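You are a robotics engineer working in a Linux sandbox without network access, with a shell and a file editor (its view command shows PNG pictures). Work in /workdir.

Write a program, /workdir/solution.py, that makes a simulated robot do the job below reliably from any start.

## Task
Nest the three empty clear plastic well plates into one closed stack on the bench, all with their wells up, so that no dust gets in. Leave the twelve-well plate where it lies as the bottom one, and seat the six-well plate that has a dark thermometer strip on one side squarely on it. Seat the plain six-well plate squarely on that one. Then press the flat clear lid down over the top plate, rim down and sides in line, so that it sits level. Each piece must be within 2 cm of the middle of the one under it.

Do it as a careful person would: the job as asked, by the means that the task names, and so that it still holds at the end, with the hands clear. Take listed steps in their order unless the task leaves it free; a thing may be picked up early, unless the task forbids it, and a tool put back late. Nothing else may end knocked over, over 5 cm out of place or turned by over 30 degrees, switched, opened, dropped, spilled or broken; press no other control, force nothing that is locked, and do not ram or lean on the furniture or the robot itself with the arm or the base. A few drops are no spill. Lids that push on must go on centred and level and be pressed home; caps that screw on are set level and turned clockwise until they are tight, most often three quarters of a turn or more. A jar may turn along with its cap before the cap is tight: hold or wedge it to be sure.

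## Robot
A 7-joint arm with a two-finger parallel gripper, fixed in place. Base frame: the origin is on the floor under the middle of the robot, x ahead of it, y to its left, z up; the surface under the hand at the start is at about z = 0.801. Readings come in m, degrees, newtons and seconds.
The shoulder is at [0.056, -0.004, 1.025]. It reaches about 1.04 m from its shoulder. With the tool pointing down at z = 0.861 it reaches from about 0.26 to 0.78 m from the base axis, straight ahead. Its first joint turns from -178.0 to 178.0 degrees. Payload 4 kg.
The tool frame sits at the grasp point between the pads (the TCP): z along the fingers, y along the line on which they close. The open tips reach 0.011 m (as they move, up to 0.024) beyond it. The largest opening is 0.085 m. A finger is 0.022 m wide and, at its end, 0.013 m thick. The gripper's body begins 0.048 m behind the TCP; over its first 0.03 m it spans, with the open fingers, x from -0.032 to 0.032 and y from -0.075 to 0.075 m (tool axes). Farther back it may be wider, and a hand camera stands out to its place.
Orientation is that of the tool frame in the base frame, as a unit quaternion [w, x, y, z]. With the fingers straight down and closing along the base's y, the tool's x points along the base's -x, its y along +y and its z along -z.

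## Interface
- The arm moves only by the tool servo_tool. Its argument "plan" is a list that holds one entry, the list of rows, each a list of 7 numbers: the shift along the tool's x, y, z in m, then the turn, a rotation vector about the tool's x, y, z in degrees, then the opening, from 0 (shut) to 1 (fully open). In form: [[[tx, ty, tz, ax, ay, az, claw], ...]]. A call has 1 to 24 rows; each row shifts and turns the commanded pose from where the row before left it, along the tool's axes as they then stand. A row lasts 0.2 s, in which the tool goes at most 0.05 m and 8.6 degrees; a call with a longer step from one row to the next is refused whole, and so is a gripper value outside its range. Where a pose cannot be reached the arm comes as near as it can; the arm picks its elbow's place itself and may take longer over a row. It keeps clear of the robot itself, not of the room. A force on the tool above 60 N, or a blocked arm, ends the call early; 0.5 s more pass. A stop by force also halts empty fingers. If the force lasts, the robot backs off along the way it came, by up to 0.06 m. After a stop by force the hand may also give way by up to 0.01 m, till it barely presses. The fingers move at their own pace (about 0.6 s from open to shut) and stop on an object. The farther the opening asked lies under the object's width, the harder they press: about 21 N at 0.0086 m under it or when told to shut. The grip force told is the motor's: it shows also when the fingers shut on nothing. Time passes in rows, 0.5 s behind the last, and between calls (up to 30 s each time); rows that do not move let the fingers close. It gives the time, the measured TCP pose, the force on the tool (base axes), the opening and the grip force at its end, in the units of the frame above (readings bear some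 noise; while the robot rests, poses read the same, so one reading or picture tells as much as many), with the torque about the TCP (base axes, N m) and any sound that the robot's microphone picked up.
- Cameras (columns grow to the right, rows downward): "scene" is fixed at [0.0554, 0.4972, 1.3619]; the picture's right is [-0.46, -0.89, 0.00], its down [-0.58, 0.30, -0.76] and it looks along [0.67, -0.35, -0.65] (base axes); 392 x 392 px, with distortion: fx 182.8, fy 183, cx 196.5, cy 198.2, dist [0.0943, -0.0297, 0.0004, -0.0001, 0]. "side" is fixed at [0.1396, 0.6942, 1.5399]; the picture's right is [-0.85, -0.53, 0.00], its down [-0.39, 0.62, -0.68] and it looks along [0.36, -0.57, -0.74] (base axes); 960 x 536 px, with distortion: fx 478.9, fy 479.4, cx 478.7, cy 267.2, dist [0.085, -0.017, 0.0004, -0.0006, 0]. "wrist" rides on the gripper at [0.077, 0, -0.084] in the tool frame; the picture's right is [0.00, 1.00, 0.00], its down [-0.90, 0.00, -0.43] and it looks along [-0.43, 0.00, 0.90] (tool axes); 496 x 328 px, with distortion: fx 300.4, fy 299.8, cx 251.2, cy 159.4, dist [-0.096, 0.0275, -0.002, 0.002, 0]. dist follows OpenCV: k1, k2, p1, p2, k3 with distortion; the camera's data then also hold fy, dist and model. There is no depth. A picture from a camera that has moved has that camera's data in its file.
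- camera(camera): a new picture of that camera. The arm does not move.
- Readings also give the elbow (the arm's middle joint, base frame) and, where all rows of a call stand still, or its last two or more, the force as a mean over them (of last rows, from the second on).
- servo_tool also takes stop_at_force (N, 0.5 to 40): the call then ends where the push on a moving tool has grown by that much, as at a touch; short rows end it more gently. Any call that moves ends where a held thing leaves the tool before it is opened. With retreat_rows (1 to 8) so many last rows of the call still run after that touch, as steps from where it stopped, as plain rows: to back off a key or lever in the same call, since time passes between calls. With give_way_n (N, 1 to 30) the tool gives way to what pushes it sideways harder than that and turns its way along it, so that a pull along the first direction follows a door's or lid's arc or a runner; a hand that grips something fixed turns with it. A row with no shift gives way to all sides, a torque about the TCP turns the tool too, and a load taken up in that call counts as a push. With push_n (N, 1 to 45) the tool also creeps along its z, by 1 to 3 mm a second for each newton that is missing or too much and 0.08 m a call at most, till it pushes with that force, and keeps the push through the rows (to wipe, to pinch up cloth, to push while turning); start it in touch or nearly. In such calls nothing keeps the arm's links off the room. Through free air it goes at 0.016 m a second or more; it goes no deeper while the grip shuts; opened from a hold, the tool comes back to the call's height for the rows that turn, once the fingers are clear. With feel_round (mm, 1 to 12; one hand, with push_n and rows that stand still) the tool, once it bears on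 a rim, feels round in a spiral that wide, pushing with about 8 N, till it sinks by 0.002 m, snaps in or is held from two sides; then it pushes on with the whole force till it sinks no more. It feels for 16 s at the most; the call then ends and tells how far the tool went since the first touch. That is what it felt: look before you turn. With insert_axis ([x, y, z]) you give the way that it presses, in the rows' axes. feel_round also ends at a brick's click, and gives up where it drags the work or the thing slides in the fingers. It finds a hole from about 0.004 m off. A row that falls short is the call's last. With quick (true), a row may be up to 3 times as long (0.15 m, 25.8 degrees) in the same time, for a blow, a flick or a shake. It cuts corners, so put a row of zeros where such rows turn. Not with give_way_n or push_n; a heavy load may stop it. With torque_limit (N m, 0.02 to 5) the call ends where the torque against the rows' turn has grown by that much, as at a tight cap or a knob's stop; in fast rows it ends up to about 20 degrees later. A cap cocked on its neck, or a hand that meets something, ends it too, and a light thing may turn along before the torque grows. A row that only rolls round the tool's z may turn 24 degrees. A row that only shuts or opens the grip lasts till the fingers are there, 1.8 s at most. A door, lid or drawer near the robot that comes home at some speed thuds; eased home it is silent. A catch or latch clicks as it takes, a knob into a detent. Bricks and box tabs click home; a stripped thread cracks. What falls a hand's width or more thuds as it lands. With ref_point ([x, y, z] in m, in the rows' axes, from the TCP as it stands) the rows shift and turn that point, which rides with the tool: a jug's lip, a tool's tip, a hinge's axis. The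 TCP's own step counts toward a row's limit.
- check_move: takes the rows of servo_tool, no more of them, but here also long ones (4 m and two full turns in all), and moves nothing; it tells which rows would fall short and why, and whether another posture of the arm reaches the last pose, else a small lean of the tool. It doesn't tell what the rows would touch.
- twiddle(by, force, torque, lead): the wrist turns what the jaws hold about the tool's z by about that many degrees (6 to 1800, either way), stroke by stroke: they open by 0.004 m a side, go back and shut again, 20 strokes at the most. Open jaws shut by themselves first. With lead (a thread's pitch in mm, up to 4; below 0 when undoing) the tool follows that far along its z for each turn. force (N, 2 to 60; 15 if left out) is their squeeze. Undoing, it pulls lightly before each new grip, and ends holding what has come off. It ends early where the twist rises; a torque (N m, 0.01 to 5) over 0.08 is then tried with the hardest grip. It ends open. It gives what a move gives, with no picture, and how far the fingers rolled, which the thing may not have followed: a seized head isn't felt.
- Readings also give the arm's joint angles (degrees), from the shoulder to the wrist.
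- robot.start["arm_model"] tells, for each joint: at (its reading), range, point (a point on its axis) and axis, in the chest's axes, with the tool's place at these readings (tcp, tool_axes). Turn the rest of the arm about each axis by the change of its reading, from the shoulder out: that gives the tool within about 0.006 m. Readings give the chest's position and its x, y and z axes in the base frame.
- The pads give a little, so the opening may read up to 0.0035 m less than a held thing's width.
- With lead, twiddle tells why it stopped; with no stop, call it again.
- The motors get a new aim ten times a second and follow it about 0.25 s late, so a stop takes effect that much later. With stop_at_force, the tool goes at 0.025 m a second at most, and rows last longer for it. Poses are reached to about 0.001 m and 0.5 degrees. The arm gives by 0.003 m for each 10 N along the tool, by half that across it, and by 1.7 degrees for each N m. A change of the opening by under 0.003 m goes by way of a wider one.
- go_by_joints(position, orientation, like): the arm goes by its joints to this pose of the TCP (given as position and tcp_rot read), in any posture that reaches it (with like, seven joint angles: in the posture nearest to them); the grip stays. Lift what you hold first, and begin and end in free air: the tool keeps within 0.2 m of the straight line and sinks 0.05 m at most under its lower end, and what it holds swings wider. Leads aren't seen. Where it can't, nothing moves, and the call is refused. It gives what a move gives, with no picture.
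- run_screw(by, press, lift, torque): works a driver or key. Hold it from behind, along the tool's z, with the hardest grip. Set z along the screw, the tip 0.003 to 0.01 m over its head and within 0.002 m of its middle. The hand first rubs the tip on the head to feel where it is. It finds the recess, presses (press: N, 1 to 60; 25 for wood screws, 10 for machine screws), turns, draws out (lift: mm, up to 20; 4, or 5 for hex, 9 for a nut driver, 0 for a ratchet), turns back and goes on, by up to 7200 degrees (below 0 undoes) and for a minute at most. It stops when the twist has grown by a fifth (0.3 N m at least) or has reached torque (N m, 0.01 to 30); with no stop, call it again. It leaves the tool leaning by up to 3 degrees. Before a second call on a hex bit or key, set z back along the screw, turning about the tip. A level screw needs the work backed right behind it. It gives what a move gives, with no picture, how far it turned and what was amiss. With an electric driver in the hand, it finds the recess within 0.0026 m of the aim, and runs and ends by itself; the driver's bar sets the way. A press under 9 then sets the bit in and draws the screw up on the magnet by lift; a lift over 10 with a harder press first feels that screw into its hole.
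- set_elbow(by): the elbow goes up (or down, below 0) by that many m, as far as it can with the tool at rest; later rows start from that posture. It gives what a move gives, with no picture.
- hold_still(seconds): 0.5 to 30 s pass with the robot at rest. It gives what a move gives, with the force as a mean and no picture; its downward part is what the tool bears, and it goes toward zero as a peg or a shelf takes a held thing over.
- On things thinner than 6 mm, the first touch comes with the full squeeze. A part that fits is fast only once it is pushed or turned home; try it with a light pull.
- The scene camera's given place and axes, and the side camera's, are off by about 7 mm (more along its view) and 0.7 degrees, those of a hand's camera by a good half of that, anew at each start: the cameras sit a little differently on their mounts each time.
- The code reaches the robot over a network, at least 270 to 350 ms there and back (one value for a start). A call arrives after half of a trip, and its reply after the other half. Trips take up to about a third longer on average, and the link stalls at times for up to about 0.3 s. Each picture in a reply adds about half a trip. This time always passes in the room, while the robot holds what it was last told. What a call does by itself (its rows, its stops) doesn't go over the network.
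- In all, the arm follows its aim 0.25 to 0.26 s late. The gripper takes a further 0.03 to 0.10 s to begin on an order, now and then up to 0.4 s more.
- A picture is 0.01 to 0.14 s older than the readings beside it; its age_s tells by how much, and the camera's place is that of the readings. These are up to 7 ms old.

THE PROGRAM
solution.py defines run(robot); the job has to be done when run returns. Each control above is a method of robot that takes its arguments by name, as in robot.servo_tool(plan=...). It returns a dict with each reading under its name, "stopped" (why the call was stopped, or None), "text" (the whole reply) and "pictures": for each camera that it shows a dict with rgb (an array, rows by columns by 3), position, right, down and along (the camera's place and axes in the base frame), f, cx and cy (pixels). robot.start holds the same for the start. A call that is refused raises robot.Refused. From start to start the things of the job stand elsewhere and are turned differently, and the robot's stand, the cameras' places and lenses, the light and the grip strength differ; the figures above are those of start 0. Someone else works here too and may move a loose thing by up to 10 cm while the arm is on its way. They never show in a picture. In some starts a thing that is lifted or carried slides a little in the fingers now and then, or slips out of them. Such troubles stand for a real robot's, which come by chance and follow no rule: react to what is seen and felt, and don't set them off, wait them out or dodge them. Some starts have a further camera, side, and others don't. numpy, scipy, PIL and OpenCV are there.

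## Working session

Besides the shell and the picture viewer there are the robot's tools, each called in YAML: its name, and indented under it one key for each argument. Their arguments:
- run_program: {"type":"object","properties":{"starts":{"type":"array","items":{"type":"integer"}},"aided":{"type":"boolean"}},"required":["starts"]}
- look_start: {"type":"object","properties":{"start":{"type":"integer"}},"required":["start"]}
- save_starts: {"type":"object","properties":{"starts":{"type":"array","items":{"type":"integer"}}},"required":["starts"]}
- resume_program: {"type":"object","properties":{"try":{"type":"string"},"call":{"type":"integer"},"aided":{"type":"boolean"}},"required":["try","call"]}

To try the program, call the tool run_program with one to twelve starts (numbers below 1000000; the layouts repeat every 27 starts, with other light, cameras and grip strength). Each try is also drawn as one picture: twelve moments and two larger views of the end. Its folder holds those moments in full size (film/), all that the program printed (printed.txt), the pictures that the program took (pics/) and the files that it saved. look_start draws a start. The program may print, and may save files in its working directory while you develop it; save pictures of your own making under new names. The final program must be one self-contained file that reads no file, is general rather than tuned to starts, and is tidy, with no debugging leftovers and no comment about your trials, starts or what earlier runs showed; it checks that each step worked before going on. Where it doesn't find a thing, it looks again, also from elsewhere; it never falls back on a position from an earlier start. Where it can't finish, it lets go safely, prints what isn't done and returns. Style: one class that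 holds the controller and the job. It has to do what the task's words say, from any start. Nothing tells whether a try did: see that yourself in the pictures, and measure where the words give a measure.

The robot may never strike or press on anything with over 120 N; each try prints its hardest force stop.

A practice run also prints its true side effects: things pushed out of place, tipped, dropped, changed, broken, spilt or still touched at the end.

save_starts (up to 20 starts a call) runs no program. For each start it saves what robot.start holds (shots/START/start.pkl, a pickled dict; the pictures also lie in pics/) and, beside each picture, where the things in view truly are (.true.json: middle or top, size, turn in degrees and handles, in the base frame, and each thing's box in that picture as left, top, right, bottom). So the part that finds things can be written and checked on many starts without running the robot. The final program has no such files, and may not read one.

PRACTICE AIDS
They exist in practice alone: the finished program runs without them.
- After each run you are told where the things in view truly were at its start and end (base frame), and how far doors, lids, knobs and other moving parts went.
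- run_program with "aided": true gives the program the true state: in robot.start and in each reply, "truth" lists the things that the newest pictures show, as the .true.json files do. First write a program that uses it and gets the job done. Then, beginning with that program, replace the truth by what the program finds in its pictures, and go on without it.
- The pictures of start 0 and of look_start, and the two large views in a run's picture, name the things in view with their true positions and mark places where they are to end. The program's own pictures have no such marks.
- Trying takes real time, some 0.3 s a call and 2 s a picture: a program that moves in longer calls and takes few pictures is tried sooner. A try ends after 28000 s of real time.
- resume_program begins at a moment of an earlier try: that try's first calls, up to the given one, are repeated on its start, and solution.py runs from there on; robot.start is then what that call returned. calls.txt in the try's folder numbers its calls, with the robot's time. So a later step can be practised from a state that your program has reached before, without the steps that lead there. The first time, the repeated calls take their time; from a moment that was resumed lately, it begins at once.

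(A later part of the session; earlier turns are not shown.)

```bash
cd /workdir; sed -n 1,420p solution.py
```

```text
"""Nest three clear well plates into one stack and close it with their lid.

Lengths are in m and poses are 4 x 4 matrices in the base frame. A part's frame lies in the
middle of its foot, with x along its long sides. The clear parts are seen with the wrist camera
by the thin bright lines of their moulded edges.
"""
from collections import deque
from contextlib import suppress
from itertools import cycle, islice
from operator import itemgetter
from types import SimpleNamespace

import cv2
import numpy as np
from numpy.linalg import inv, norm
from scipy.fft import fft2, ifft2
from scipy.ndimage import grey_opening
from scipy.spatial.transform import Rotation

BENCH = 0.800
PLATE_HEIGHT = 0.0203
NEST_RISE = 0.018           # from the foot of a plate to the foot of the one seated on it
LID_HEIGHT = 0.009
LID_HALF_WIDTH = 0.043
JAW = 0.085
OPEN_TIPS, SHUT_TIPS = 0.0116, 0.0242      # how far the fingertips reach beyond the tool's frame
REACH = 0.705               # from the shoulder, with the tool upright
NEAR = 0.55                 # from the shoulder; the hand may turn freely within it
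GRID, CELL = 384, 0.002     # the search grid on the bench
DOWN = np.diag([-1.0, 1.0, -1.0, 1.0])      # the tool's axes in the frame of the part under it
TITLES = {'twelve': 'twelve-well plate', 'strip': 'six-well plate with the strip',
          'plain': 'plain six-well plate', 'lid': 'lid'}
PLANE = (0, 1, 5)                           # the freedoms of a part that lies flat


def twist(v):
    """The pose made of a shift v[:3] and a rotation vector v[3:] in radians."""
    pose = np.eye(4)
    pose[:3, :3] = cv2.Rodrigues(np.array(v[3:], float))[0]
    pose[:3, 3] = v[:3]
    return pose


def shift(x=0.0, y=0.0, z=0.0):
    return twist([x, y, z, 0, 0, 0])


def turn(x=0.0, y=0.0, z=0.0):
    return twist([0, 0, 0, *np.radians([x, y, z])])


def parts_of(pose):
    """A pose's shift and its rotation vector in degrees."""
    return np.r_[pose[:3, 3], Rotation.from_matrix(pose[:3, :3]).as_rotvec(degrees=True)]


def heading(pose):
    return np.degrees(np.arctan2(-pose[0, 1], pose[1, 1]))


def tilt(pose):
    return np.degrees(np.arccos(min(1.0, abs(pose[2, 2]))))


def level(pose, z):
    """The pose laid flat at the height z."""
    return shift(pose[0, 3], pose[1, 3], z) @ turn(z=heading(pose))


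def apart(a, b):
    return norm(a[:2, 3] - b[:2, 3])


def aligned(pose, other):
    """A part's pose or its half turn, whichever points the other's way."""
    return pose @ turn(z=180 * (pose[:2, 0] @ other[:2, 0] < 0))


def wrap(angle, period=360):
    return (angle + period / 2) % period - period / 2


def carry(pose, points):
    return points @ pose[:3, :3].T + pose[:3, 3]


def overlap(a, b, gap=-0.01, height=np.inf):
    """Whether the foot of part a comes nearer to part b than the gap, below that height over the foot of b."""
    points = carry(inv(b) @ a, np.array([[x, y, 0] for x in span(0.064, 0.016) for y in span(0.042, 0.014)]))
    return bool(((abs(points[:, :2]) < [0.064 + gap, 0.042 + gap]).all(1) & (points[:, 2] < height)).any())


def span(reach, step):
    return np.arange(-reach, reach + step / 2, step)


# ---- the parts' edges: rows of point, tangent and outward normal (zero if seen from all sides) ----

def outline(half_x, half_y, z, sided):
    rows = []
    for axis, half, other in ((0, half_x, half_y), (1, half_y, half_x)):
        for along in np.linspace(0.004 - half, half - 0.004, int(half / 0.0015)):
            for sign in (-1, 1):
                point, tangent, normal = np.zeros((3, 3))
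                point[[axis, 1 - axis, 2]] = along, sign * other, z
                tangent[axis], normal[1 - axis] = 1, sign * sided
                rows.append(np.r_[point, tangent, normal])
    return np.array(rows)


def plate_edges(columns, rows, pitch, radius):
    edges = [outline(0.0633, 0.04215, 0.0006, True), outline(0.0633, 0.04215, 0.0122, True),
             outline(0.0613, 0.04015, 0.0197, False)]
    a = np.linspace(0, 2 * np.pi, int(2 * np.pi * radius / 0.003), endpoint=False)
    rim = np.c_[radius * np.cos(a), radius * np.sin(a), 0 * a + 0.0202, -np.sin(a), np.cos(a), np.zeros((len(a), 4))]
    for x in span((columns - 1) / 2, 1):
        edges += [rim + np.r_[x * pitch, y * pitch, np.zeros(7)] for y in span((rows - 1) / 2, 1)]
    return np.vstack(edges)


LID_SIDES = outline(0.0645, 0.0435, 0.004, True)
SIX_WELLS = plate_edges(3, 2, 0.03912, 0.018)
EDGES = {
    'twelve': plate_edges(4, 3, 0.02601, 0.01155),
    'strip': SIX_WELLS,
    'plain': SIX_WELLS,
    'lid': np.vstack([outline(0.0634, 0.0424, 0.0005, True), outline(0.0634, 0.0424, 0.0082, False),
                      outline(0.060, 0.039, 0.0094, False)]),
}


# ---- pictures ----

def sample(image, pixels):
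    flat = pixels.reshape(-1, 2).astype(np.float32)
    padded = np.vstack([flat, np.zeros((-len(flat) % 256, 2), np.float32)]).reshape(-1, 256, 2)
    values = cv2.remap(image, padded, None, cv2.INTER_LINEAR, borderMode=cv2.BORDER_CONSTANT)
    return values.reshape(-1, *image.shape[2:])[:len(flat)].reshape(*pixels.shape[:-1], *image.shape[2:])


def doubled(normals):
    """Directions as vectors of twice their angle, so that opposite ones agree."""
    x, y = normals[..., 0], normals[..., 1]
    return np.stack([x * x - y * y, 2 * x * y], -1)


def bright_lines(image):
    """The thin bright lines of a log-brightness image, as doubled normals of length up to 1."""
    soft, fine = (cv2.GaussianBlur(image, (0, 0), sigma) for sigma in (0.9, 0.6))
    xx, yy, xy = (cv2.Sobel(soft, cv2.CV_32F, *order, ksize=3) for order in ((2, 0), (0, 2), (1, 1)))
    angle = np.arctan2(-2 * xy, yy - xx) / 2
    normal = np.dstack([np.cos(angle), np.sin(angle)])
    pixels = np.dstack(np.indices(image.shape, np.float32)[::-1])
    beside = [cv2.remap(fine, pixels + side * normal, None, cv2.INTER_LINEAR, borderMode=cv2.BORDER_REPLICATE)
              for side in (-2, 2)]
    height = np.maximum(fine - np.maximum(*beside), 0)
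    return doubled(normal) * (height ** 2 / (height ** 2 + 0.03 ** 2))[..., None]


def make_view(picture, mount_error):
    view = SimpleNamespace(focal=np.array([picture['f'], picture['fy']]), dist=picture['dist'],
                           centre=np.array([picture['cx'], picture['cy']]))
    axes = Rotation.from_matrix(np.c_[picture['right'], picture['down'], picture['along']])
    view.pose = twist([*picture['position'], *axes.as_rotvec()]) @ twist(mount_error)
    grey = picture['rgb'].astype(np.float32).mean(2)
    log, box = np.log(grey + 20), np.ones((9, 9), np.uint8)
    fingers = cv2.morphologyEx(np.uint8(grey < 0.55 * np.percentile(grey, 75)), cv2.MORPH_OPEN, box)
    view.free = np.pad(np.float32(1 - cv2.dilate(fingers, box))[3:-3, 3:-3], 3)
    view.lines = bright_lines(log) * view.free[..., None]
    view.smooth = cv2.GaussianBlur(log, (0, 0), 0.6)
    view.paper = cv2.morphologyEx(cv2.medianBlur(view.smooth, 3), cv2.MORPH_CLOSE, box[:7, :7])     # without its print
    view.faint = 1 / (1 + ((view.paper - cv2.erode(view.smooth, box[:5, :5])) / 0.45) ** 4)         # away from print
    view.white = view.free * cv2.erode(np.uint8(view.paper > np.percentile(view.paper, 85) - 0.35), box[:5, :5])
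    return view


def project(view, points, mount_error=(0,) * 6):
    local = carry(inv(view.pose @ twist(mount_error)), points)
    x, y = (np.clip(local[..., i] / np.maximum(local[..., 2], 1e-3), -1.3, 1.3) for i in (0, 1))
    k1, k2, p1, p2 = view.dist[:4]
    r2 = x * x + y * y
    radial = 1 + k1 * r2 + k2 * r2 * r2
    bent = [x * radial + 2 * p1 * x * y + p2 * (r2 + 2 * x * x), y * radial + p1 * (r2 + 2 * y * y) + 2 * p2 * x * y]
    return np.stack(bent, -1) * view.focal + view.centre


# ---- fitting edges to pictures ----

def shown(view, edges, pose):
    """The edge points that face the camera, with their pixels and their normals in the picture."""
    ray = carry(inv(pose), view.pose[:3, 3]) - edges[:, :3]
    edges = edges[(edges[:, 6:] * ray).sum(1) >= 0.12 * norm(edges[:, 6:], axis=1) * norm(ray, axis=1)]
    pixels = project(view, carry(pose, edges[:, :3]))
    along = project(view, carry(pose, edges[:, :3] + 1e-3 * edges[:, 3:6])) - pixels
    along /= norm(along, axis=1, keepdims=True) + 1e-9
    return edges[:, :3], pixels, along[:, ::-1] * [-1, 1]


def score(view, edges, pose):
    """How well the picture's bright lines bear out the pose, from about 0 to 1."""
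    _, pixels, normals = shown(view, edges, pose)
    seen = max(sample(view.free, pixels).sum(), 0.55 * len(pixels))
    return (sample(view.lines, pixels) * doubled(normals)).sum() / seen


def scan(view, edges, pose, changes, blur):
    """The best pose on a grid of small changes, given as values for some of a twist's six entries."""
    grid = np.stack(np.meshgrid(*changes.values(), indexing='ij'), -1).reshape(-1, len(changes))
    every = max(1, len(edges) * len(grid) // 1500000) | 1
    points, pixels, normals = (a[::every] for a in shown(view, edges, pose))
    slopes = [(project(view, carry(pose @ twist(1e-4 * np.eye(6)[i]), points)) - pixels) / 1e-4 for i in changes]
    moved = np.float32(pixels) + np.tensordot(np.float32(grid), np.float32(slopes), 1)
    found = sample(cv2.GaussianBlur(view.lines, (0, 0), blur), moved).reshape(len(grid), -1)
    best = np.zeros(6)
    best[list(changes)] = grid[np.argmax(found @ np.float32(doubled(normals).ravel()))]
    return pose @ twist(best)


def match(view, edges, pose, reach):
    """For each edge point, the sub-pixel place of the bright line next to it, its normal and a weight."""
    points, pixels, normals = shown(view, edges, pose)
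    offsets, rows = span(reach + 2, 0.25), np.arange(len(points))
    across = pixels[:, None] + offsets[:, None] * normals[:, None]
    along = (normals[:, ::-1] * [1, -1])[:, None]
    profile = sum(sample(view.smooth, across + side * along) for side in (-1.2, 0, 1.2)) / 3
    profile = cv2.GaussianBlur(profile, (7, 1), 1.4, sigmaY=0.01)
    left, middle, right, offsets = profile[:, :-16], profile[:, 8:-8], profile[:, 16:], offsets[8:-8]
    peak, last = 2 * middle - left - right, len(offsets) - 2
    best = np.argmax(np.minimum(peak, 0.25) + 0.05 * peak - 0.03 * (offsets / reach) ** 2, 1)
    for _ in range(4):
        best = np.clip(best, 1, last)
        best += np.argmax([peak[rows, best + k] for k in (-1, 0, 1)], 0) - 1
    good = (best >= 1) & (best <= last)
    best = np.clip(best, 1, last)
    a, b, c = (peak[rows, best + k] for k in (-1, 0, 1))
    offset = offsets[best] + 0.125 * np.clip((a - c) / np.minimum(a - 2 * b + c, -1e-6), -1, 1)
    found = pixels + offset[:, None] * normals
    left, middle, right = left[rows, best], middle[rows, best], right[rows, best]
    height = middle - np.maximum(left, right)
    good &= (height > 0.012) & (sample(view.free, found) > 0.99)
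    weights = np.clip(height / 0.05, 0, 1) / (1 + ((left - right) / 0.2) ** 2)
    return points[good], found[good], normals[good], weights[good]


def adjust(views, edges, poses, reach, sizes, apply, scatters=(0.5,) * 6):
    """One robust least-squares step. apply turns the unknowns, of these sizes, into a pose and a mount error."""
    matches = [match(view, edges, pose, reach) for view, pose in zip(views, poses)]

    def misfit(unknowns):
        pose, mount_error = apply(unknowns)
        return np.concatenate([((project(view, carry(pose, points), mount_error) - found) * normals).sum(1)
                               for view, (points, found, normals, _) in zip(views, matches)])

    weights, step = np.concatenate([m[3] for m in matches]), np.zeros(len(sizes))
    misses = misfit(step)
    slopes = np.stack([(misfit(1e-5 * unit) - misses) / 1e-5 for unit in np.eye(len(sizes))], 1)
    for scatter in scatters:
        trust = weights / (1 + ((misses + slopes @ step) / scatter) ** 2)
        step = -np.linalg.solve(slopes.T @ (slopes * trust[:, None]) + np.diag(np.power(sizes, -2.0)),
                                slopes.T @ (trust * misses))
    return apply(step)


def refine(view, edges, pose, freedoms=range(6)):
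    sizes = np.full(6, 1e-7)
    sizes[list(freedoms)] = np.repeat([0.01, 0.1], 3)[list(freedoms)]
    for reach in (2, 1.5, 1.25):
        pose, _ = adjust([view], edges, [pose], reach, sizes, lambda x: (pose @ twist(x), np.zeros(6)))
    return pose


def locate(view, edges, pose, reach=0.008, swing=0.08):
    """The pose of a part that lies near the given one, in the same plane."""
    pose = scan(view, edges, pose, {0: span(reach, 0.001), 1: span(reach, 0.001), 5: span(swing, 0.02)}, 0.8)
    return refine(view, edges, pose, PLANE)


def locate_freely(view, edges, pose, reach=0.005, heights=span(0.006, 0.0015), lean=0.04):
    """The same for a part that may also lie higher, lower or tilted."""
    pose = scan(view, edges, pose, {0: span(reach, 0.001), 1: span(reach, 0.001), 2: heights,
                                    5: span(0.04, 0.02)}, 1.0)
    pose = scan(view, edges, pose, {0: span(0.001, 0.001), 1: span(0.001, 0.001), 2: span(0.0015, 0.0015),
                                    3: span(lean, 0.02), 4: span(lean, 0.02)}, 0.7)
    return refine(view, edges, pose)


def locate_askew(view, edges, pose):
    """The same for a part that may be well away from the given height and tilt."""
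    moves = {0: span(0.008, 0.002), 1: span(0.008, 0.002), 2: span(0.012, 0.003), 5: span(0.06, 0.03)}
    trials = [scan(view, edges, pose @ turn(x, y), moves, 1.5) for x in span(8, 4) for y in span(24, 4)]
    trials = [refine(view, edges, trial) for trial in trials]
    return locate_freely(view, edges, max(trials, key=lambda trial: score(view, edges, trial)))


# ---- searching a whole picture ----

def ground(view, pixels, z):
    """Where the pixels' rays meet the level z, as complex numbers x + iy."""
    rays = cv2.undistortPoints(((pixels - view.centre) / view.focal)[:, None], np.eye(3), np.array(view.dist))[:, 0]
    rays = np.c_[rays, np.ones(len(rays))] @ view.pose[:3, :3].T
    points = view.pose[:2, 3] + rays[:, :2] * (z - view.pose[2, 3]) / np.minimum(rays[:, 2:], -0.05)
    return points @ [1, 1j]


def spectrum(places, weights):
    """The Fourier transform of weights dropped at these places on the search grid."""
    grid = np.zeros((GRID, GRID), np.complex64)
    np.add.at(grid, (np.rint(places.imag / CELL).astype(int) % GRID, np.rint(places.real / CELL).astype(int) % GRID),
              weights)
    return fft2(grid)


def line_votes(view, z, middle):
    """The picture's bright lines, laid on the level z."""
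    field = view.lines * view.faint[..., None]
    rows, columns = np.nonzero(norm(field, axis=2) > 0.03)
    rows, columns = np.r_[rows, 0], np.r_[columns, 0]
    values, pixels = field[rows, columns] @ [1, 1j], np.c_[columns, rows]
    angle = np.angle(values) / 2
    places = ground(view, pixels, z)
    along = ground(view, pixels + np.c_[-np.sin(angle), np.cos(angle)], z) - places
    weights = abs(values) * abs(along) / CELL * np.exp(2j * np.angle(1j * along))
    weights[abs(places - middle) > CELL * GRID / 2 - 0.03] = 0
    return spectrum(places - middle, weights)


def paper_at(view, points):
    """The brightness of the white bench at these points, and NaN where something else is seen."""
    pixels = project(view, points)
    return np.where(sample(view.white, pixels) > 0.99, sample(view.paper, pixels), np.nan)


def tint_votes(view, z, places):
    """The faint steps in the bench's brightness on the search grid, pointing to their lighter side."""
    paper = cv2.GaussianBlur(paper_at(view, np.dstack([places.real, places.imag, np.full(places.shape, z)])), (3, 3), 0)
    x, y = (np.roll(paper, -3, axis) - np.roll(paper, 3, axis) for axis in (1, 0))
    step = np.fft.ifftshift(np.nan_to_num(x + 1j * y))
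    return fft2(np.complex64(step * abs(step) / (abs(step) ** 2 + 0.03 ** 2) * (abs(step) < 0.2)))


def tint(view, pose):
    """How far the bench is evenly a little darker inside the lid's outline than outside it, from 0 to 1."""
    rings = [LID_SIDES[:, :3] + outwards * LID_SIDES[:, 6:] for outwards in (0.008, -0.008, -0.02)]
    outside, inside, deeper = paper_at(view, carry(pose, np.array(rings)))
    step = outside - inside
    signs = np.clip((step - abs(deeper - inside)) / 0.05, 0, 1) * (step < 0.2)
    return np.nansum(signs) / max(np.isfinite(step).sum(), 0.8 * len(step))


def likeness(view, name, pose):
    """The score of a pose, leaning on what tells this kind of part from the others."""
    edges = EDGES[name]
    if name == 'lid':
        return score(view, edges, pose) + 0.7 * tint(view, pose) - 0.16
    overall = score(view, edges, pose)
    return min(overall, 1.5 * score(view, edges[edges[:, 2] > 0.02], pose))


def spot(view, name, z, avoid=()):
    """Search a picture for one kind of part standing at the height z; gives (likeness, pose) pairs, best first."""
    edges = EDGES[name]
    top = edges[norm(edges[:, 6:], axis=1) == 0]
    middle = ground(view, view.centre[None] + [0, 40], z)[0]
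    steps = (np.arange(GRID) - GRID // 2) * CELL
    places, found = middle + steps + 1j * steps[:, None], []
    frequency = np.hypot(*np.meshgrid(*[np.fft.fftfreq(GRID)] * 2))
    narrow, broad = (np.float32(np.exp(-2 * (np.pi * sigma * frequency) ** 2)) for sigma in (0.9, 4))
    cues = [(top, top[:, 3:5] @ [1j, -1], 2, line_votes(view, z + top[:, 2].mean(), middle) * (narrow - broad))]
    if name == 'lid':
        cues.append((LID_SIDES, LID_SIDES[:, 6:8] @ [1, 1j], 1, 0.3 * tint_votes(view, z + 0.004, places)))
    best, best_yaw = np.zeros((2, GRID, GRID))
    for yaw in range(0, 180, 4):
        spin = np.exp(1j * np.radians(yaw))
        product = sum(seen * spectrum(points[:, :2] @ [1, 1j] * spin, (normals * spin) ** order / len(points)).conj()
                      for points, normals, order, seen in cues)
        response = np.fft.fftshift(ifft2(product).real)
        best_yaw[response > best] = yaw
        best = np.maximum(best, response)
    for pose in avoid:
        best[abs(places - complex(*pose[:2, 3])) < 0.065] = 0
    for _ in range(3):
        if best.max() < 0.05:
            break
        near = abs(places - places.flat[best.argmax()]) < 0.075
        rivals, trials = best * near, []
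        while len(trials) < 6 and rivals.max() > 0.6 * best.max():
            place, yaw = places.flat[rivals.argmax()], best_yaw.flat[rivals.argmax()]
            rivals[abs(places - place) < 0.012] = 0
            rough = shift(place.real, place.imag, z) @ turn(z=yaw)
            trials += [(likeness(view, name, pose), pose) for pose in (rough, locate(view, edges, rough, 0.007, 0.06))]
        fit, pose = max(trials, key=itemgetter(0))
        if not any(overlap(pose, other) for other in [*avoid, *(item[1] for item in found if item[0] > fit)]):
            found.append((fit, pose))
        best[near] = 0
    return sorted(found, key=itemgetter(0), reverse=True)


def spot_freely(view, name, planes):
    """The same for a part that stands on or near any of these planes."""
    found = []
    for plane in planes:
        seen = SimpleNamespace(**{**vars(view), 'pose': inv(plane) @ view.pose})
        poses = [locate_freely(view, EDGES[name], plane @ pose) for _, pose in spot(seen, name, 0.0)[:2]]
        found += [(likeness(view, name, pose), pose) for pose in poses]
    return sorted(found, key=itemgetter(0), reverse=True)


def spot_roughly(view, name):
    """The same for a part on the bench, while the camera's place on the hand is known only roughly."""
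    return spot_freely(view, name, [shift(z=BENCH + error) for error in span(0.014, 0.007)])


def resting_planes(near):
    """How a part may have come to rest about a place: on top of something, or leaning on it."""
    middle = shift(*near[:2, 3], BENCH)
    return ([middle @ shift(z=z) for z in (0.005, 0.021, 0.039)]
            + [middle @ shift(z=0.055 * np.sin(np.radians(slope))) @ turn(z=way) @ turn(y=slope)
               for slope, step in ((10, 60), (21, 36)) for way in range(0, 360, step)])
```

```bash
cd /workdir; sed -n 420,780p solution.py
```

```text
def strip_signs(view, pose):
    """For each long side of a plate: how sharply it darkens at an end of the strip's place, and how well it is seen."""
    signs, x, camera = [], span(0.040, 0.001), carry(inv(pose), view.pose[:3, 3])
    for side in (-1, 1):
        foot, band, head = (project(view, carry(pose, np.c_[x, 0 * x + side * 0.043, 0 * x + z]))
                            for z in (0.001, 0.0045, 0.008))
        along = (band[-1] - band[0]) / norm(band[-1] - band[0])
        height = abs((head - foot).mean(0) @ [along[1], -along[0]])
        shade = grey_opening(sample(view.smooth, band), 9)      # without the bright rims in front of it
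        clear = (sample(view.free, band) > 0.9) & (shade < np.percentile(view.smooth, 80) + 0.12)
        middle, steps = abs(x) < 0.0195, []
        for end in (-1, 1):
            inside, outside = (abs(end * x - place) < 0.003 for place in (0.0175, 0.0265))
            if clear[middle].mean() > 0.75 and clear[outside].all():
                steps.append(np.median(shade[outside]) - max(np.median(shade[middle]), np.median(shade[inside])))
        facing = side * camera[1] > 0.043                       # through the plate, the strip is much fainter
        sight = np.clip(3 * (height - 0.7), 0, 4) if facing else np.clip(0.4 * (height - 3.2), 0, 0.8)
        signs.append((min(max([0, *steps]), 0.4), sight * len(steps) / 2))
    return np.array(signs)


def calibrate(views, edges, poses):
    """The error of the camera's given place on the hand, from views of one plate on the bench and its pose in each."""
    pose, mount_error = level(poses[0], BENCH), np.zeros(6)
    sizes = np.repeat([0.004, 0.008, 0.1, 0.0005, 0.005, 1], [3, 3, 2, 1, 2, 1])
    for reach, widest in ((1.5, 50), (1.5, 0.5), (1.5, 0.5), (1.25, 0.5)):
        pose, change = adjust(views, edges, poses, reach, sizes, lambda x: (pose @ twist(x[6:]), x[:6]),
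                              np.geomspace(widest, 0.5, 8))
        for view in views:
            view.pose = view.pose @ twist(change)
        poses, mount_error = [pose] * len(views), mount_error + change
    return mount_error, pose


class Stacker:
    """The arm's controller and the job."""

    def __init__(self, robot):
        self.robot = robot
        self.now = robot.start
        self.aim = self.tool()
        self.opening = JAW
        self.shoulder = (np.array(self.now['chest position']) + self.now['arm_model']['point'][1])[:2]
        self.mount = inv(self.aim) @ make_view(robot.start['pictures']['wrist'], np.zeros(6)).pose
        self.mount_error = np.zeros(6)
        self.views = deque(maxlen=12)
        self.stations = cycle(self.survey_spots())
        self.hints = []             # (likeness, name, pose) from wide views, not yet looked at closely
        self.place = {}             # the last known pose of each part
        self.plain_darkness = 0.2   # how much of a strip the six-well plate taken for the plain one has shown
        self.stack = ['twelve']
        self.held, self.grasp = None, None      # the part in the hand, and its pose in the tool's frame
        self.upset = None           # a part that may not lie flat after a mishap
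        self.corners = cycle((0, 180))          # the corner of the stack at which a plate is hooked in

    # ---- moving ----

    def tool(self):
        """The measured pose of the tool."""
        w, x, y, z = self.now['tcp_rot']
        return twist([*self.now['position'], *Rotation.from_quat([x, y, z, w]).as_rotvec()])

    def force(self):
        return np.array(self.now.get('mean force', self.now['wrist_force']))

    def follow(self, poses, rest=0, **options):
        """Take the tool through the poses, one row each. Tells whether it met a force stop."""
        poses = list(poses)
        poses += [poses[-1] if poses else self.aim] * rest
        for first in range(0, len(poses), 24):
            rows = []
            for pose in poses[first:first + 24]:
                rows.append([*parts_of(inv(self.aim) @ pose).tolist(), self.opening / JAW])
                self.aim = pose
            self.now = self.robot.servo_tool(plan=[rows], **options)
            stop = self.now['stopped']
            miss = parts_of(inv(self.aim) @ self.tool())
            short = (norm(miss[:3]) > 0.015 or norm(miss[3:]) > 3) and norm(self.force()) < 4
            if stop or short or 'push_n' in options:
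                self.aim = self.tool()
            if stop and ('left the tool' in stop or 'stop_at_force' not in options):
                raise RuntimeError(f'the move was stopped: {stop}')
            if stop:
                return True
            if short and 'push_n' not in options:
                raise RuntimeError('the arm fell short of a pose')
        return False

    def move(self, goal, step=0.04, swing=8.0, rest=0, **options):
        """Go straight to the goal, by at most step and swing (degrees) in a row."""
        way = parts_of(inv(self.aim) @ goal)
        count = int(max(norm(way[:3]) / step, norm(way[3:]) / swing)) + 1
        way[3:] = np.radians(way[3:])
        return self.follow([self.aim @ twist(way * i / count) for i in range(1, count + 1)], rest, **options)

    def rise(self, by, **options):
        return self.move(shift(z=by) @ self.aim, **options)

    def approach(self, goal, tolerance=0.001):
        """Go gently to a pose close to things, and nudge the tool until it is measured there."""
        if self.move(goal, step=0.01, swing=4, rest=2, stop_at_force=4):
            raise RuntimeError('the hand met something on its way')
        for _ in range(6):
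            miss = parts_of(inv(self.tool()) @ goal)
            if norm(miss[:2]) < tolerance and abs(miss[2]) < 0.001 and norm(miss[3:]) < 0.3:
                return
            self.move(self.aim @ twist([*0.6 * miss[:3], *np.radians(0.5 * miss[3:])]), rest=2)

    def set_jaws(self, opening):
        self.opening = opening
        self.follow([], rest=2)

    def press(self, newtons, poses=(), rest=5):
        """Push straight down with this force while going through the poses."""
        self.follow(poses, rest, push_n=newtons, insert_axis=(-self.aim[2, :3]).tolist())
        self.aim = shift(z=-0.0003 * self.force()[2]) @ self.aim

    def polar(self, pose):
        """A tool pose as radius and bearing from the shoulder, height, wrist roll and lean."""
        x, y = pose[:2, 3] - self.shoulder
        bearing, yaw = np.degrees(np.arctan2(y, x)), heading(pose)
        lean = parts_of(DOWN @ turn(z=-yaw) @ pose)[3:]
        return np.array([np.hypot(x, y), bearing, pose[2, 3], wrap(yaw - bearing + 180), *lean])

    def from_polar(self, radius, bearing, z, roll, *lean):
        above = shift(*self.shoulder) @ turn(z=bearing) @ shift(radius, 0, z)
        return above @ turn(z=roll - 180) @ DOWN @ turn(*lean)

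    def roll(self):
        """The wrist's roll, counted on as its joint does; at 0 the camera stands out away from the robot."""
        joint = self.now['joint angles'][6]
        return joint + wrap(self.polar(self.aim)[3] - joint)

    def travel(self, goal, height=0.91):
        """Go to the goal in a line above the things on the bench; the camera swings outwards only near the robot."""
        start, end = self.polar(self.aim), self.polar(goal)
        start[3] = self.roll()
        if abs(end[3]) > 172 and end[3] * start[3] < 0:
            end[3] -= np.sign(end[3]) * 360
        stops = np.array([start, end])
        if apart(self.aim, goal) > 0.03 or abs(end[3] - start[3]) > 10:
            way = np.linspace(start, end, 5)
            line = np.linspace(*(complex(*(pose[:2, 3] - self.shoulder)) for pose in (self.aim, goal)), 5)
            way[:, 0] = np.clip(abs(line), 0.27, max(REACH - 0.015, end[0] * (tilt(goal) > 3)))
            way[:, 1] = np.angle(line, deg=True)
            way[:, 2] = np.linspace(max(start[2], height), max(end[2], height), 5)
            if abs(end[3] - start[3]) > 10 and abs(np.linspace(start[3], end[3])).min() < 85:
                if way[:, 0].min() > NEAR:
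                    way[2, 0] = NEAR
                inner = np.flatnonzero(way[:, 0] <= NEAR)
                way = np.insert(way, inner[0], way[inner[0]], axis=0)
                way[:, 3] = np.interp(range(6), [inner[0], inner[-1] + 1], [start[3], end[3]])
            stops = np.vstack([start, way, end])
        radius, bearing, z, roll = stops[:, :4].T
        places = radius * np.exp(1j * np.radians(bearing))
        stops[:, :4] = np.c_[places.real, places.imag, z, bearing + roll - 180]
        poses = []
        for a, b in zip(stops, stops[1:]):
            count = int(np.ceil(max(norm((b - a)[:3]) / 0.045, (abs(b - a)[3] + norm((b - a)[4:])) / 8.2) - 1e-3))
            poses += [shift(*self.shoulder) @ shift(*v[:3]) @ turn(z=v[3]) @ DOWN @ turn(*v[4:])
                      for v in np.linspace(a, b, count + 1)[1:]]
        self.follow(poses, rest=2)
        if abs(self.now['joint angles'][2]) > 40:
            self.now = self.robot.set_elbow(by=0.4)

    def take_posture(self):
        """Turn the shoulder towards the hand if it faces away, where the joints would soon meet their limits."""
        bearing, joints = self.polar(self.aim)[1], self.now['joint angles']
        if abs(joints[0] - bearing) < 75 and joints[5] > 0:
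            return
        roll = np.clip(self.roll(), -150, 150)
        self.travel(self.from_polar(0.32, bearing, 1.14, roll, 0, 0, 0))     # here the upper arm stands upright
        with suppress(self.robot.Refused):
            self.now = self.robot.go_by_joints(position=self.now['position'], orientation=self.now['tcp_rot'],
                                               like=[bearing, 5, 0, 90, 0, 85, roll])
        self.aim = self.tool()

    def radius(self, pose):
        return norm(pose[:2, 3] - self.shoulder)

    def facing(self, part):
        """The part's pose or its half turn, whichever suits the wrist and keeps the camera clear of far things."""
        roll = self.polar(part @ DOWN)[3]
        rolls = np.array([roll, wrap(roll + 180)])
        unfit = abs(rolls) < 85 if self.radius(part) > NEAR else abs(rolls) > 160
        return part @ turn(z=180 * np.argmin(abs(rolls - self.roll()) + 1000 * unfit))

    # ---- finding ----

    def view(self):
        self.views.append(make_view(self.robot.camera(camera='wrist')['pictures']['wrist'], self.mount_error))
        return self.views[-1]

    def survey_spots(self):
        """Three different rounds over all of the bench that the arm can reach, as radius, bearing and height."""
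        for offset, farther, lower in ((0, 0, 0), (0.5, 0.05, 0.03), (-0.25, -0.05, 0.02)):
            for bearing in np.arange(55, -60, -27) + 27 * offset:
                yield 0.39 + farther, bearing, 1.03 - lower
            for bearing in np.arange(-64, 70, 18) + 18 * offset:
                yield 0.64 + farther, bearing, 0.965 - lower

    def wide_view(self, radius, bearing, z):
        """Look at a spot on the bench from above and from the robot's side."""
        near = np.clip(radius - 0.02, 0.33, 0.59)
        lean = 20 - np.degrees(np.arctan2(radius - near + 0.075, z + 0.08 - BENCH))
        self.travel(self.from_polar(near, bearing, z, np.copysign(168, self.roll()), 0, lean, 0))
        return self.view()

    def height_of(self, name):
        return BENCH + NEST_RISE * (self.stack.index(name) if name in self.stack else 0)

    def others(self, name):
        """The places that other parts take up; for a stacked plate, those of the parts away from the stack."""
        poses = [pose for other, pose in self.place.items() if other not in (name, self.held)]
        return [pose for pose in poses if name not in self.stack or not overlap(pose, self.place.get(name, np.eye(4)))]

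    def sightings(self, view, name, near):
        """Where a view shows such a part, as (likeness, pose) pairs, best first."""
        if not self.mount_error.any():
            return [(fit, level(pose, BENCH)) for fit, pose in spot_roughly(view, name)]
        found = spot(view, name, self.height_of(name), self.others(name))
        upset = name == self.upset and apart(near, self.place.get(name, near)) < 0.2
        for planes in ([near], resting_planes(near)):
            if upset and not (found and found[0][0] > 0.5):
                found += [item for item in spot_freely(view, name, planes) if self.may_rest(name, item[1])]
                found.sort(key=itemgetter(0), reverse=True)
        return found

    def may_rest(self, name, pose):
        """Whether a loose part can lie so, rather than it being a sight of one of the others."""
        clash = any(overlap(pose, other, height=np.inf if name == 'lid' else 0.005) for other in self.others(name))
        return not clash and carry(pose, EDGES[name][:, :3])[:, 2].min() > BENCH - 0.005

    def take_hints(self, view, wanted):
        """Note what a wide view shows of the wanted part and of those not yet seen."""
        names = [name for name in TITLES if name == wanted or name not in self.place]
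        if 'strip' in names and 'plain' in names:
            names.remove('plain')
        for name in names:
            for fit, pose in spot(view, name, self.height_of(name), self.others(name)):
                if fit > 0.2 and self.radius(pose) < 0.88:
                    self.hints.append((fit, name, pose))
        plates = [pose for fit, name, pose in self.hints if name != 'lid' and fit > 0.35]
        self.hints = [hint for hint in self.hints if hint[1] != 'lid' or all(apart(hint[2], p) > 0.04 for p in plates)]

    def best_hints(self, name, least):
        while True:
            hints = [hint for hint in self.hints if EDGES[hint[1]] is EDGES[name] and hint[0] > least
                     and abs(hint[2][2, 3] - self.height_of(name)) < 0.005]
            if not hints:
                return
            pose = max(hints, key=itemgetter(0))[2]
            self.hints = [hint for hint in self.hints
                          if EDGES[hint[1]] is not EDGES[name] or apart(hint[2], pose) > 0.03]
            yield pose

    def seen_about(self, name, pose):
        """Where a wide view of a place shows such a part."""
        view = self.wide_view(*self.polar(pose @ DOWN)[:2], 1.0)
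        return [seen for fit, seen in self.sightings(view, name, pose)[:2] if fit > 0.27 and apart(seen, pose) < 0.25]

    def guesses(self, name):
        """Where a part may be: where it was last seen, near there, or anywhere on the bench."""
        if name in self.place:
            yield self.place[name]
            yield from self.seen_about(name, self.place[name])
        if self.held and self.pinching():
            self.let_go()
            self.find(name)
            raise RuntimeError('the plate had to be set down to look for the stack')
        for count, station in enumerate(islice(self.stations, 39)):
            yield from self.best_hints(name, 0.3)
            for faint in self.best_hints(name, 0.2) if count >= 13 else ():
                yield from self.seen_about(name, faint)
            self.take_hints(self.wide_view(*station), name)

    def look_over(self, pose, aside=(0, 0)):
        """A close view of a part; one that is out of reach is seen from the robot's side."""
        goal = level(pose, pose[2, 3]) @ shift(*aside, 0.085) @ DOWN
        radius, bearing, z, roll = self.polar(goal)[:4]
        if radius > REACH + 0.02:
            roll = np.copysign(165, self.roll())
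        self.travel(self.from_polar(min(radius, REACH - 0.01), bearing, z, roll, 0, 0, 0))
        return self.view()

    def known(self, name, pose):
        return name in self.place and apart(pose, self.place[name]) < 0.02

    def inspect(self, name, guess):
        """The pose of such a part at or near the guess, measured from right over it, or None."""
        misses = 0
        for _ in range(5):
            guess = self.facing(guess)
            found = self.sightings(self.look_over(guess, (-0.03 * misses, 0)), name, guess)
            if not found or found[0][0] < (0.22 if name in self.stack and self.known(name, found[0][1]) else 0.38):
                if misses or not found or found[0][0] < 0.18:
                    return None
                misses += 1
                continue
            rivals = [pose for fit, pose in found if fit > 0.8 * found[0][0] and not overlap(pose, found[0][1])]
            pose = aligned(min([found[0][1], *rivals], key=lambda pose: apart(pose, guess)), guess)
            if apart(pose, guess) < 0.02 and abs(wrap(heading(pose) - heading(guess))) < 10:
                return pose
            guess = pose
        return None

    def strip_darkness(self, pose):
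        """How plainly a six-well plate shows the strip on a long side: up to 0.4, and 0.15 with a side unseen."""
        def signs_in(view):
            seen = locate(view, SIX_WELLS, pose, 0.003, 0.02)
            return strip_signs(view, seen) if likeness(view, 'strip', seen) > 0.28 else np.zeros((2, 2))

        signs = np.array([[[0.15, 0.3]] * 2, *map(signs_in, self.views)])
        for aside in (0.08, -0.08, 0.12, -0.12):
            darkness, sight = np.average(signs[..., 0], 0, signs[..., 1], returned=True)
            if darkness.max() > 0.3 or (darkness[int(aside > 0)] < 0.1 and sight[int(aside > 0)] > 2):
                continue
            goal = self.polar(pose @ shift(0, aside, 0.09) @ DOWN)
            goal[0] = min(goal[0], max(self.radius(pose) - 0.01, NEAR), REACH - 0.015)
            if abs(aside) > 0.1:
                self.wide_view(*goal[:2], 0.97)
            else:
                self.travel(self.from_polar(*goal))
                self.view()
            signs = np.vstack([signs, [signs_in(self.views[-1])]])
        return np.average(signs[..., 0], 0, signs[..., 1]).max()

    def bears_strip(self, pose):
        """Whether a six-well plate is the one with the strip; if not, it is noted as the plain one."""
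        last_view, over = self.views[-1], self.aim
        darkness = self.strip_darkness(pose)
        if darkness > np.clip(self.plain_darkness + 0.06, 0.11, 0.25):
            if self.views[-1] is not last_view:
                self.travel(over)
                self.view()
            return True
        if 'plain' in self.place and self.plain_darkness > darkness + 0.06:
            self.hints.append((1.0, 'strip', self.place['plain']))
        self.place['plain'], self.plain_darkness = pose, darkness
        return False

    def find(self, name):
        for guess in self.guesses(name):
            pose = self.inspect(name, guess)
            if pose is None:
                continue
            self.hints = [hint for hint in self.hints if not overlap(hint[2], pose)]
            unsure = name == 'strip' and name not in self.stack and pose[2, 3] < BENCH + 0.002
            if unsure and not self.known(name, pose) and not self.bears_strip(pose):
                continue
            self.place[name] = pose
            if name in self.stack:
                self.place.update({member: level(pose, self.height_of(member)) for member in self.stack})
            return pose
        raise LookupError(f'the {TITLES[name]} was not found')

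    def calibrate(self, name):
        """Learn how the camera sits on the hand from four views of a plate."""
        pose, edges, views, poses = self.find(name), EDGES[name], [], []
        radius, bearing = self.polar(pose @ DOWN)[:2]
```

```bash
cd /workdir; sed -n 780,1107p solution.py
```

```text
        radius, bearing = self.polar(pose @ DOWN)[:2]
        side = 1 if self.roll() > 0 else -1
        for roll, x, y, z in ((-15, 0, 0, 0.89), (45, 0.02, -0.04, 0.91), (105, 0, 0.04, 0.93), (165, 0, 0, 0.89)):
            self.travel(self.from_polar(radius, bearing, z, side * roll, 0, 0, 0) @ shift(x, y), height=0.89)
            views.append(self.view())
            found = [seen for fit, seen in spot_roughly(views[-1], name) if fit > 0.25 and apart(seen, pose) < 0.06]
            if not found:
                raise RuntimeError(f'the {TITLES[name]} was lost from view')
            poses.append(aligned(found[0], pose))
        fits = [score(view, edges, seen) for view, seen in zip(views, poses)]
        error, pose = calibrate(views, edges, poses)
        if any(score(view, edges, pose) < 0.8 * fit for view, fit in zip(views, fits)):
            raise RuntimeError(f'the views of the {TITLES[name]} do not agree')
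        self.mount_error, self.place[name] = error, pose
        self.views.clear()

    # ---- handling ----

    def measure_grasp(self, view):
        """Bring the held part's pose in the hand up to date."""
        tool, edges = view.pose @ inv(self.mount @ twist(self.mount_error)), EDGES[self.held]
        pose = locate_freely(view, edges, tool @ self.grasp)
        if score(view, edges, pose) < 0.5:
            pose = max(pose, locate_askew(view, edges, tool @ self.grasp), key=lambda pose: score(view, edges, pose))
        if score(view, edges, pose) < 0.36:
            raise RuntimeError(f'the {TITLES[self.held]} is not where it should be in the hand')
        self.grasp = inv(tool) @ pose
        if tilt(self.grasp) > 10:
            raise RuntimeError(f'the {TITLES[self.held]} has tipped in the hand')

    def slide(self, name, pose, way, distance):
        """Slide a part over the bench, with the shut fingertips on its top."""
        top = pose @ shift(z=LID_HEIGHT if name == 'lid' else PLATE_HEIGHT)
        radius, bearing, z = self.polar(top @ DOWN)[:3]
        lean = np.degrees(np.arcsin(max(radius - REACH + 0.02, 0) / 0.3))
        self.opening = 0.0
        self.travel(self.from_polar(radius, bearing, z + 0.03, np.copysign(168, self.roll()), 0, -lean, 0)
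                    @ shift(z=-SHUT_TIPS), height=0.88)
        if not self.rise(BENCH - 0.035 - pose[2, 3], step=0.003, stop_at_force=2):
            raise RuntimeError(f'the fingers did not meet the {TITLES[name]}')
        self.press(4)
        steps = [shift(*way * length / norm(way)) for length in np.arange(0, distance, 0.005)]
        self.press(4, [step @ self.aim for step in steps], rest=0)
        self.place[name] = level(steps[-1] @ pose, BENCH)
        self.rise(0.03, step=0.01)
        self.opening = JAW

    def find_in_reach(self, name):
        """Find a part; draw it closer if it lies too far off, and the lid away from what is in the hand's way."""
        for _ in range(5):
            pose, stack = self.find(name), self.place['twelve']
            beyond = self.radius(pose) - REACH
            if beyond > 0:
                goal = stack[:2, 3] if name == 'lid' else self.shoulder
                self.slide(name, pose, goal - pose[:2, 3], min(1.3 * beyond + 0.045, 0.115))
            elif name == 'lid' and tilt(pose) > 4:
                self.slide(name, pose, pose[:2, 2], 0.06)
            elif name == 'lid' and overlap(pose @ turn(z=90), stack, 0.018):
                self.slide(name, pose, (pose - stack)[:2, 3], 0.06)
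            else:
                return pose
        raise RuntimeError(f'the {TITLES[name]} does not lie where it can be picked up')

    def take_plate(self, name, pose):
        """Pinch the wall between the plate's two middle wells."""
        self.set_jaws(0.026)
        self.approach(pose @ shift(z=0.052) @ DOWN)
        if self.move(self.aim @ shift(z=0.021), step=0.005, stop_at_force=4):
            raise RuntimeError('the fingers did not go into the wells')
        self.set_jaws(0.0155)
        self.set_jaws(0.0)
        if not self.pinching():
            raise RuntimeError('the fingers missed the plate')
        self.held, self.grasp = name, inv(self.tool()) @ pose
        self.measure_grasp(self.view())

    def bring_out(self, name):
        """Draw the held plate towards the robot, out from under anything that overhangs it, and lift it."""
        radius, bearing, z, *turns = self.polar(self.aim)
        goal = self.from_polar(radius - np.clip(radius - 0.6, 0, 0.035), bearing, z + 0.0015, *turns)
        if not any(overlap(goal @ self.grasp, other, 0.008) for other in self.others(name)):
            self.move(goal, step=0.005, stop_at_force=2.5)
            self.place[name] = shift(z=-0.0015) @ self.aim @ self.grasp
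        self.rise(0.008, step=0.004)
        if radius > self.radius(self.place['twelve']) + 0.1:
            self.travel(self.from_polar(radius - 0.11, bearing, 0.91, turns[0], 0, 0, 0))

    def pinching(self):
        return 0.009 < self.now['gripper_width'] < 0.017

    def seat_plate(self):
        """Hook one corner of the held plate's skirt over the stack and lay the plate down, first its long side
        and then all of it. A brisk pull keeps the hook snug meanwhile."""
        def tipped(roll, pitch, x, y, z=0.0):
            corner = shift(0.062, 0.041, PLATE_HEIGHT - NEST_RISE)
            plate = base @ shift(x, y, NEST_RISE + z) @ corner @ turn(-roll, pitch) @ inv(corner)
            return plate @ inv(self.grasp @ swap)

        hooked = (3, 1.7, 0.003, 0.003)
        laying = ((3, 1.7, 0.0012, 0.0012), (3, 1.7, -0.0005, -0.0005),
                  (3, 0, -0.004, -0.001), (0, 0, -0.0045, -0.0045))
        for slack in (0.001, 0.0012, 0.0017, 0.0022, 0.0028, 0.0028):
            swap = turn(z=next(self.corners))
            base = self.find(self.stack[-1]) @ swap
            self.measure_grasp(self.views[-1])
            self.approach(tipped(*hooked, 0.006))
            offset, seated = self.aim @ inv(tipped(*hooked, 0.006)), tipped(0, 0, 0, 0)
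            if not self.move(offset @ tipped(*hooked), step=0.003, rest=1, stop_at_force=4):
                self.follow([offset @ tipped(*stage) for stage in laying], rest=1)
                self.press(5, rest=6)
                if -0.002 < self.tool()[2, 3] - seated[2, 3] < slack:
                    self.move(shift(*(seated - self.tool())[:2, 3]) @ self.aim, step=0.002)
                    self.place[self.held] = base @ swap @ shift(z=NEST_RISE)
                    return
            self.move(shift(z=0.015) @ seated, step=0.005)
        raise RuntimeError(f'the {TITLES[self.held]} did not drop into its seat')

    def release_plate(self):
        self.move(self.tool())
        self.held = None
        self.set_jaws(0.026)
        self.move(self.aim @ shift(z=-0.025), step=0.008)
        self.opening = JAW

    def check_seat(self, name):
        """See that a plate lies level and square in its seat on the stack."""
        self.set_jaws(JAW)
        view, under = self.look_over(self.place[name]), self.stack[-1]
        base = locate(view, EDGES[under], self.place[under], 0.006, 0.04)
        pose = locate_freely(view, EDGES[name], base @ shift(z=NEST_RISE))
        miss = parts_of(inv(base @ shift(z=NEST_RISE)) @ pose)
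        self.place[under], self.place[name] = base, pose
        if score(view, EDGES[name], pose) < 0.36 or norm(miss[:2]) > 0.0015 or miss[2] > 0.0014 or norm(miss[3:]) > 0.7:
            raise RuntimeError(f'the {TITLES[name]} is not seated')
        self.place[name] = level(pose, base[2, 3] + NEST_RISE)

    def add_plate(self, name):
        self.take_plate(name, self.find_in_reach(name))
        self.bring_out(name)
        self.seat_plate()
        self.release_plate()
        self.check_seat(name)

    def take_lid(self, pose):
        """The lid is a hair wider than the open jaws: lay one finger against it and ease the other over its edge,
        with a corner of the pad first."""
        def tipped(roll, aside, z=0.0):
            corner = shift(-ahead * 0.011, side * (aside - JAW / 2), 0.003 + z)
            lean = turn(x=side * roll) @ turn(y=-ahead * 14)
            return pose @ corner @ lean @ shift(ahead * 0.011, side * JAW / 2, OPEN_TIPS) @ DOWN

        ahead, side = np.copysign(1, (pose[:2, 3] - self.shoulder) @ pose[:2, :2])
        corners = np.array([[ahead * 0.011, side * y, OPEN_TIPS] for y in (-JAW / 2, JAW / 2)])
        self.opening = JAW
        self.approach(tipped(4.5, -0.003, 0.010))
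        offset = self.aim @ inv(tipped(4.5, -0.003, 0.010))
        if self.move(offset @ tipped(4.5, -0.003), step=0.003, stop_at_force=4):
            raise RuntimeError('the finger did not go down beside the lid')
        self.follow([offset @ tipped(4.5, aside) for aside in np.linspace(-0.003, 0.002, 6)]
                    + [offset @ tipped(4.5 - 2.5 * t, 0.002 + 0.001 * t) for t in np.linspace(0, 1, 6)], rest=1)
        for _ in range(12):
            first, second = carry(self.tool(), corners)[:, 2] - pose[2, 3]
            if max(first, second) < 0.0028 or self.force()[2] > 28:
                break
            roll = side * np.clip(350 * (second - first), -0.8, 0.8)
            self.move(shift(z=-0.0015) @ self.aim @ turn(x=roll), rest=2)
        lid = pose @ shift(y=(inv(pose) @ self.tool())[1, 3])
        self.move(lid @ shift(z=OPEN_TIPS + (0.002 if second < 0.0045 else 0.012)) @ DOWN, step=0.001, swing=2, rest=2)
        self.held, self.grasp = 'lid', inv(self.tool()) @ lid
        self.rise(0.018, step=0.004, rest=2)
        if not self.clasping():
            raise RuntimeError('the lid did not come up with the fingers')

    def clasping(self):
        return self.now['gripper_width'] > JAW + 0.00055

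    def bring_lid(self):
        """The clasp is a light one, so carry the lid just over the bench until it is near the stack."""
        way = (self.place['twelve'] - self.aim)[:2, 3]
        if norm(way) > 0.2:
            radius, bearing, z = self.polar(shift(*way * (1 - 0.18 / norm(way))) @ self.aim)[:3]
            self.move(self.from_polar(radius, bearing, z, self.roll(), 0, 0, 0), step=0.015, stop_at_force=3)
        if not self.clasping():
            raise RuntimeError('the lid slipped out of the fingers')

    def free_sides(self, top):
        """The end and the long side of the stack (0 to 3, from its x) that the hand has most room to work at."""
        away = (top[:2, 3] - self.shoulder) * (1 if self.radius(top) < 0.44 else -1)
        return 0 if away @ top[:2, 0] > 0 else 2, 1 if away @ top[:2, 1] > 0 else 3

    def lay_lid(self):
        """Rest the lid on the stack, jutting out at one corner, and roll the jaws until they are free of it."""
        top = self.find(self.stack[-1])
        if not self.clasping():
            raise RuntimeError('the lid slipped out of the fingers')
        with suppress(RuntimeError):
            self.measure_grasp(self.views[-1])
        end, side = self.free_sides(top)
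        lid = top @ shift(0.004 * (1 - end), 0.013 * (2 - side), PLATE_HEIGHT)
        upright, hinge = lid @ inv(self.grasp), lid @ turn(z=90 * side - 90) @ shift(0, -LID_HALF_WIDTH, 0.007)
        self.approach(shift(z=0.006) @ upright, 0.0007)
        if not self.rise(-0.014, step=0.0015, stop_at_force=2.5):
            raise RuntimeError('the lid did not come to rest on the stack')
        self.rise(-0.001, rest=2)
        start = self.aim
        rolled = [hinge @ shift(y=-0.002 * angle / 25) @ turn(x=-angle) @ inv(hinge) @ start for angle in range(2, 26)]
        if self.follow(rolled, stop_at_force=38):
            self.move(start, step=0.003, swing=2)
            raise RuntimeError('the lid stuck in the jaws')
        self.move(self.aim @ shift(z=-0.02), step=0.003)
        self.move(hinge @ shift(y=0.012) @ inv(hinge) @ self.aim, step=0.004)
        self.rise(0.055)
        self.move(level(self.aim, self.aim[2, 3]) @ DOWN)
        if self.clasping():
            raise RuntimeError('the lid stayed in the jaws')
        self.held, self.place['lid'] = None, lid

    def square_lid(self, top, side, room):
        """Push one side of the lid flush with the plate under it, with the flank of the shut fingers."""
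        face = top @ turn(z=90 * side) @ shift((0.064, LID_HALF_WIDTH)[side % 2] + 0.011, 0, SHUT_TIPS)
        upright = inv(face) @ self.facing(face) @ DOWN
        self.opening = 0.0
        self.travel(face @ shift(room, 0, 0.045) @ upright, height=0.9)
        if self.move(face @ shift(room, 0, 0.005) @ upright, step=0.005, stop_at_force=2.5):
            raise RuntimeError('the fingers met something beside the stack')
        self.move(face @ shift(-0.002, 0, 0.013) @ upright, step=0.002, rest=1)     # rising, lest they pin the lid
        self.move(face @ shift(0.006, 0, 0.015) @ upright)
        self.rise(0.035)
        self.opening = JAW

    def press_top(self):
        """Press on the middle of the stack, hard if the lid is about to go home; gives the height above the plates."""
        top = self.find(self.stack[-1])
        self.opening = 0.0
        self.travel(self.facing(top) @ shift(z=0.068) @ DOWN)
        if not self.rise(-0.029, step=0.003, stop_at_force=3):
            raise RuntimeError('the fingers did not meet the stack')
        for newtons, rows in ((6, 5), (20, 8)):
            self.press(newtons, rest=rows)
            proud = self.tool()[2, 3] - SHUT_TIPS - top[2, 3] - PLATE_HEIGHT
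            if not 0.001 < proud < 0.0032:
                break
        self.move(shift(z=0.02) @ self.tool(), step=0.004)
        self.opening = JAW
        return proud

    def brush_top(self):
        """Brush outwards over the edges of the stack, so that a lid that leans on them falls flat."""
        middle = self.facing(self.place[self.stack[-1]]) @ shift(z=PLATE_HEIGHT + 0.0025 + SHUT_TIPS) @ DOWN
        self.opening = 0.0
        for x, y in ((0, 0.075), (0, -0.075), (0.095, 0), (-0.095, 0)):
            self.approach(middle)
            self.move(self.aim @ shift(x, y), step=0.005, stop_at_force=4)
            self.rise(0.02)
        self.opening = JAW

    def add_lid(self, name):
        loose = self.upset and not self.held and name in self.place
        near = loose and apart(self.place[name], self.place['twelve']) < 0.15
        if near and self.press_top() > 0.001:
            room, rounds = 0.04, (0, 2, 0, 2, 0)
        else:
            if near:
                self.brush_top()
            if not self.held:
                self.take_lid(self.find_in_reach(name))
                self.bring_lid()
            self.lay_lid()
            room, rounds = 0.024, (0, 2, 0, 2)
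        for across in rounds:
            top = self.find(self.stack[-1])
            for side in reversed(self.free_sides(top)):
                self.square_lid(top, (side + across) % 4, room)
            proud = self.press_top()
            if proud < 0.001:
                raise RuntimeError('the lid is not on the stack')
            if proud < 0.0027:
                return
        raise LookupError('the lid lies on the stack but does not go down over the plate')

    # ---- the job ----

    def let_go(self):
        """Come to rest clear of everything, after setting down what the hand still holds."""
        self.aim, name = self.tool(), self.held
        if name and name != 'lid' and self.pinching():
            with suppress(RuntimeError, self.robot.Refused):
                self.travel(self.facing(self.place[name]) @ shift(z=0.02) @ inv(self.grasp))
                self.rise(-0.04, step=0.003, stop_at_force=3)
        if name:
            self.place[name] = level(self.tool() @ self.grasp, BENCH)
        if self.opening < JAW and self.now['gripper_width'] > 0.005:
            self.release_plate()
        if not self.clasping():
            self.held = None
        self.rise(max(0.005, 0.9 - self.aim[2, 3]), step=0.015)
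        self.opening = JAW

    def attempt(self, step, name):
        for _ in range(12):
            try:
                self.take_posture()
                return step(name)
            except (RuntimeError, self.robot.Refused) as trouble:
                print(f'Trying again: {trouble}.')
                self.upset = name if name not in self.stack else None
                with suppress(RuntimeError, self.robot.Refused):
                    self.let_go()
        raise LookupError('too many tries failed')

    def work(self):
        try:
            self.attempt(self.calibrate, 'twelve')
            for name in ('strip', 'plain', 'lid'):
                self.attempt(self.add_lid if name == 'lid' else self.add_plate, name)
                self.stack.append(name)
                self.upset = None
            print('The stack is closed.')
        except (LookupError, RuntimeError, self.robot.Refused) as trouble:
            missing = ', '.join(TITLES[name] for name in TITLES if name not in self.stack)
            print(f'Not finished, since {trouble}. Not on the stack: {missing}.')
        with suppress(RuntimeError, self.robot.Refused):
            self.let_go()
            self.travel(self.from_polar(0.45, self.polar(self.aim)[1], 1.0, self.roll(), 0, 0, 0))


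def run(robot):
    Stacker(robot).work()
```

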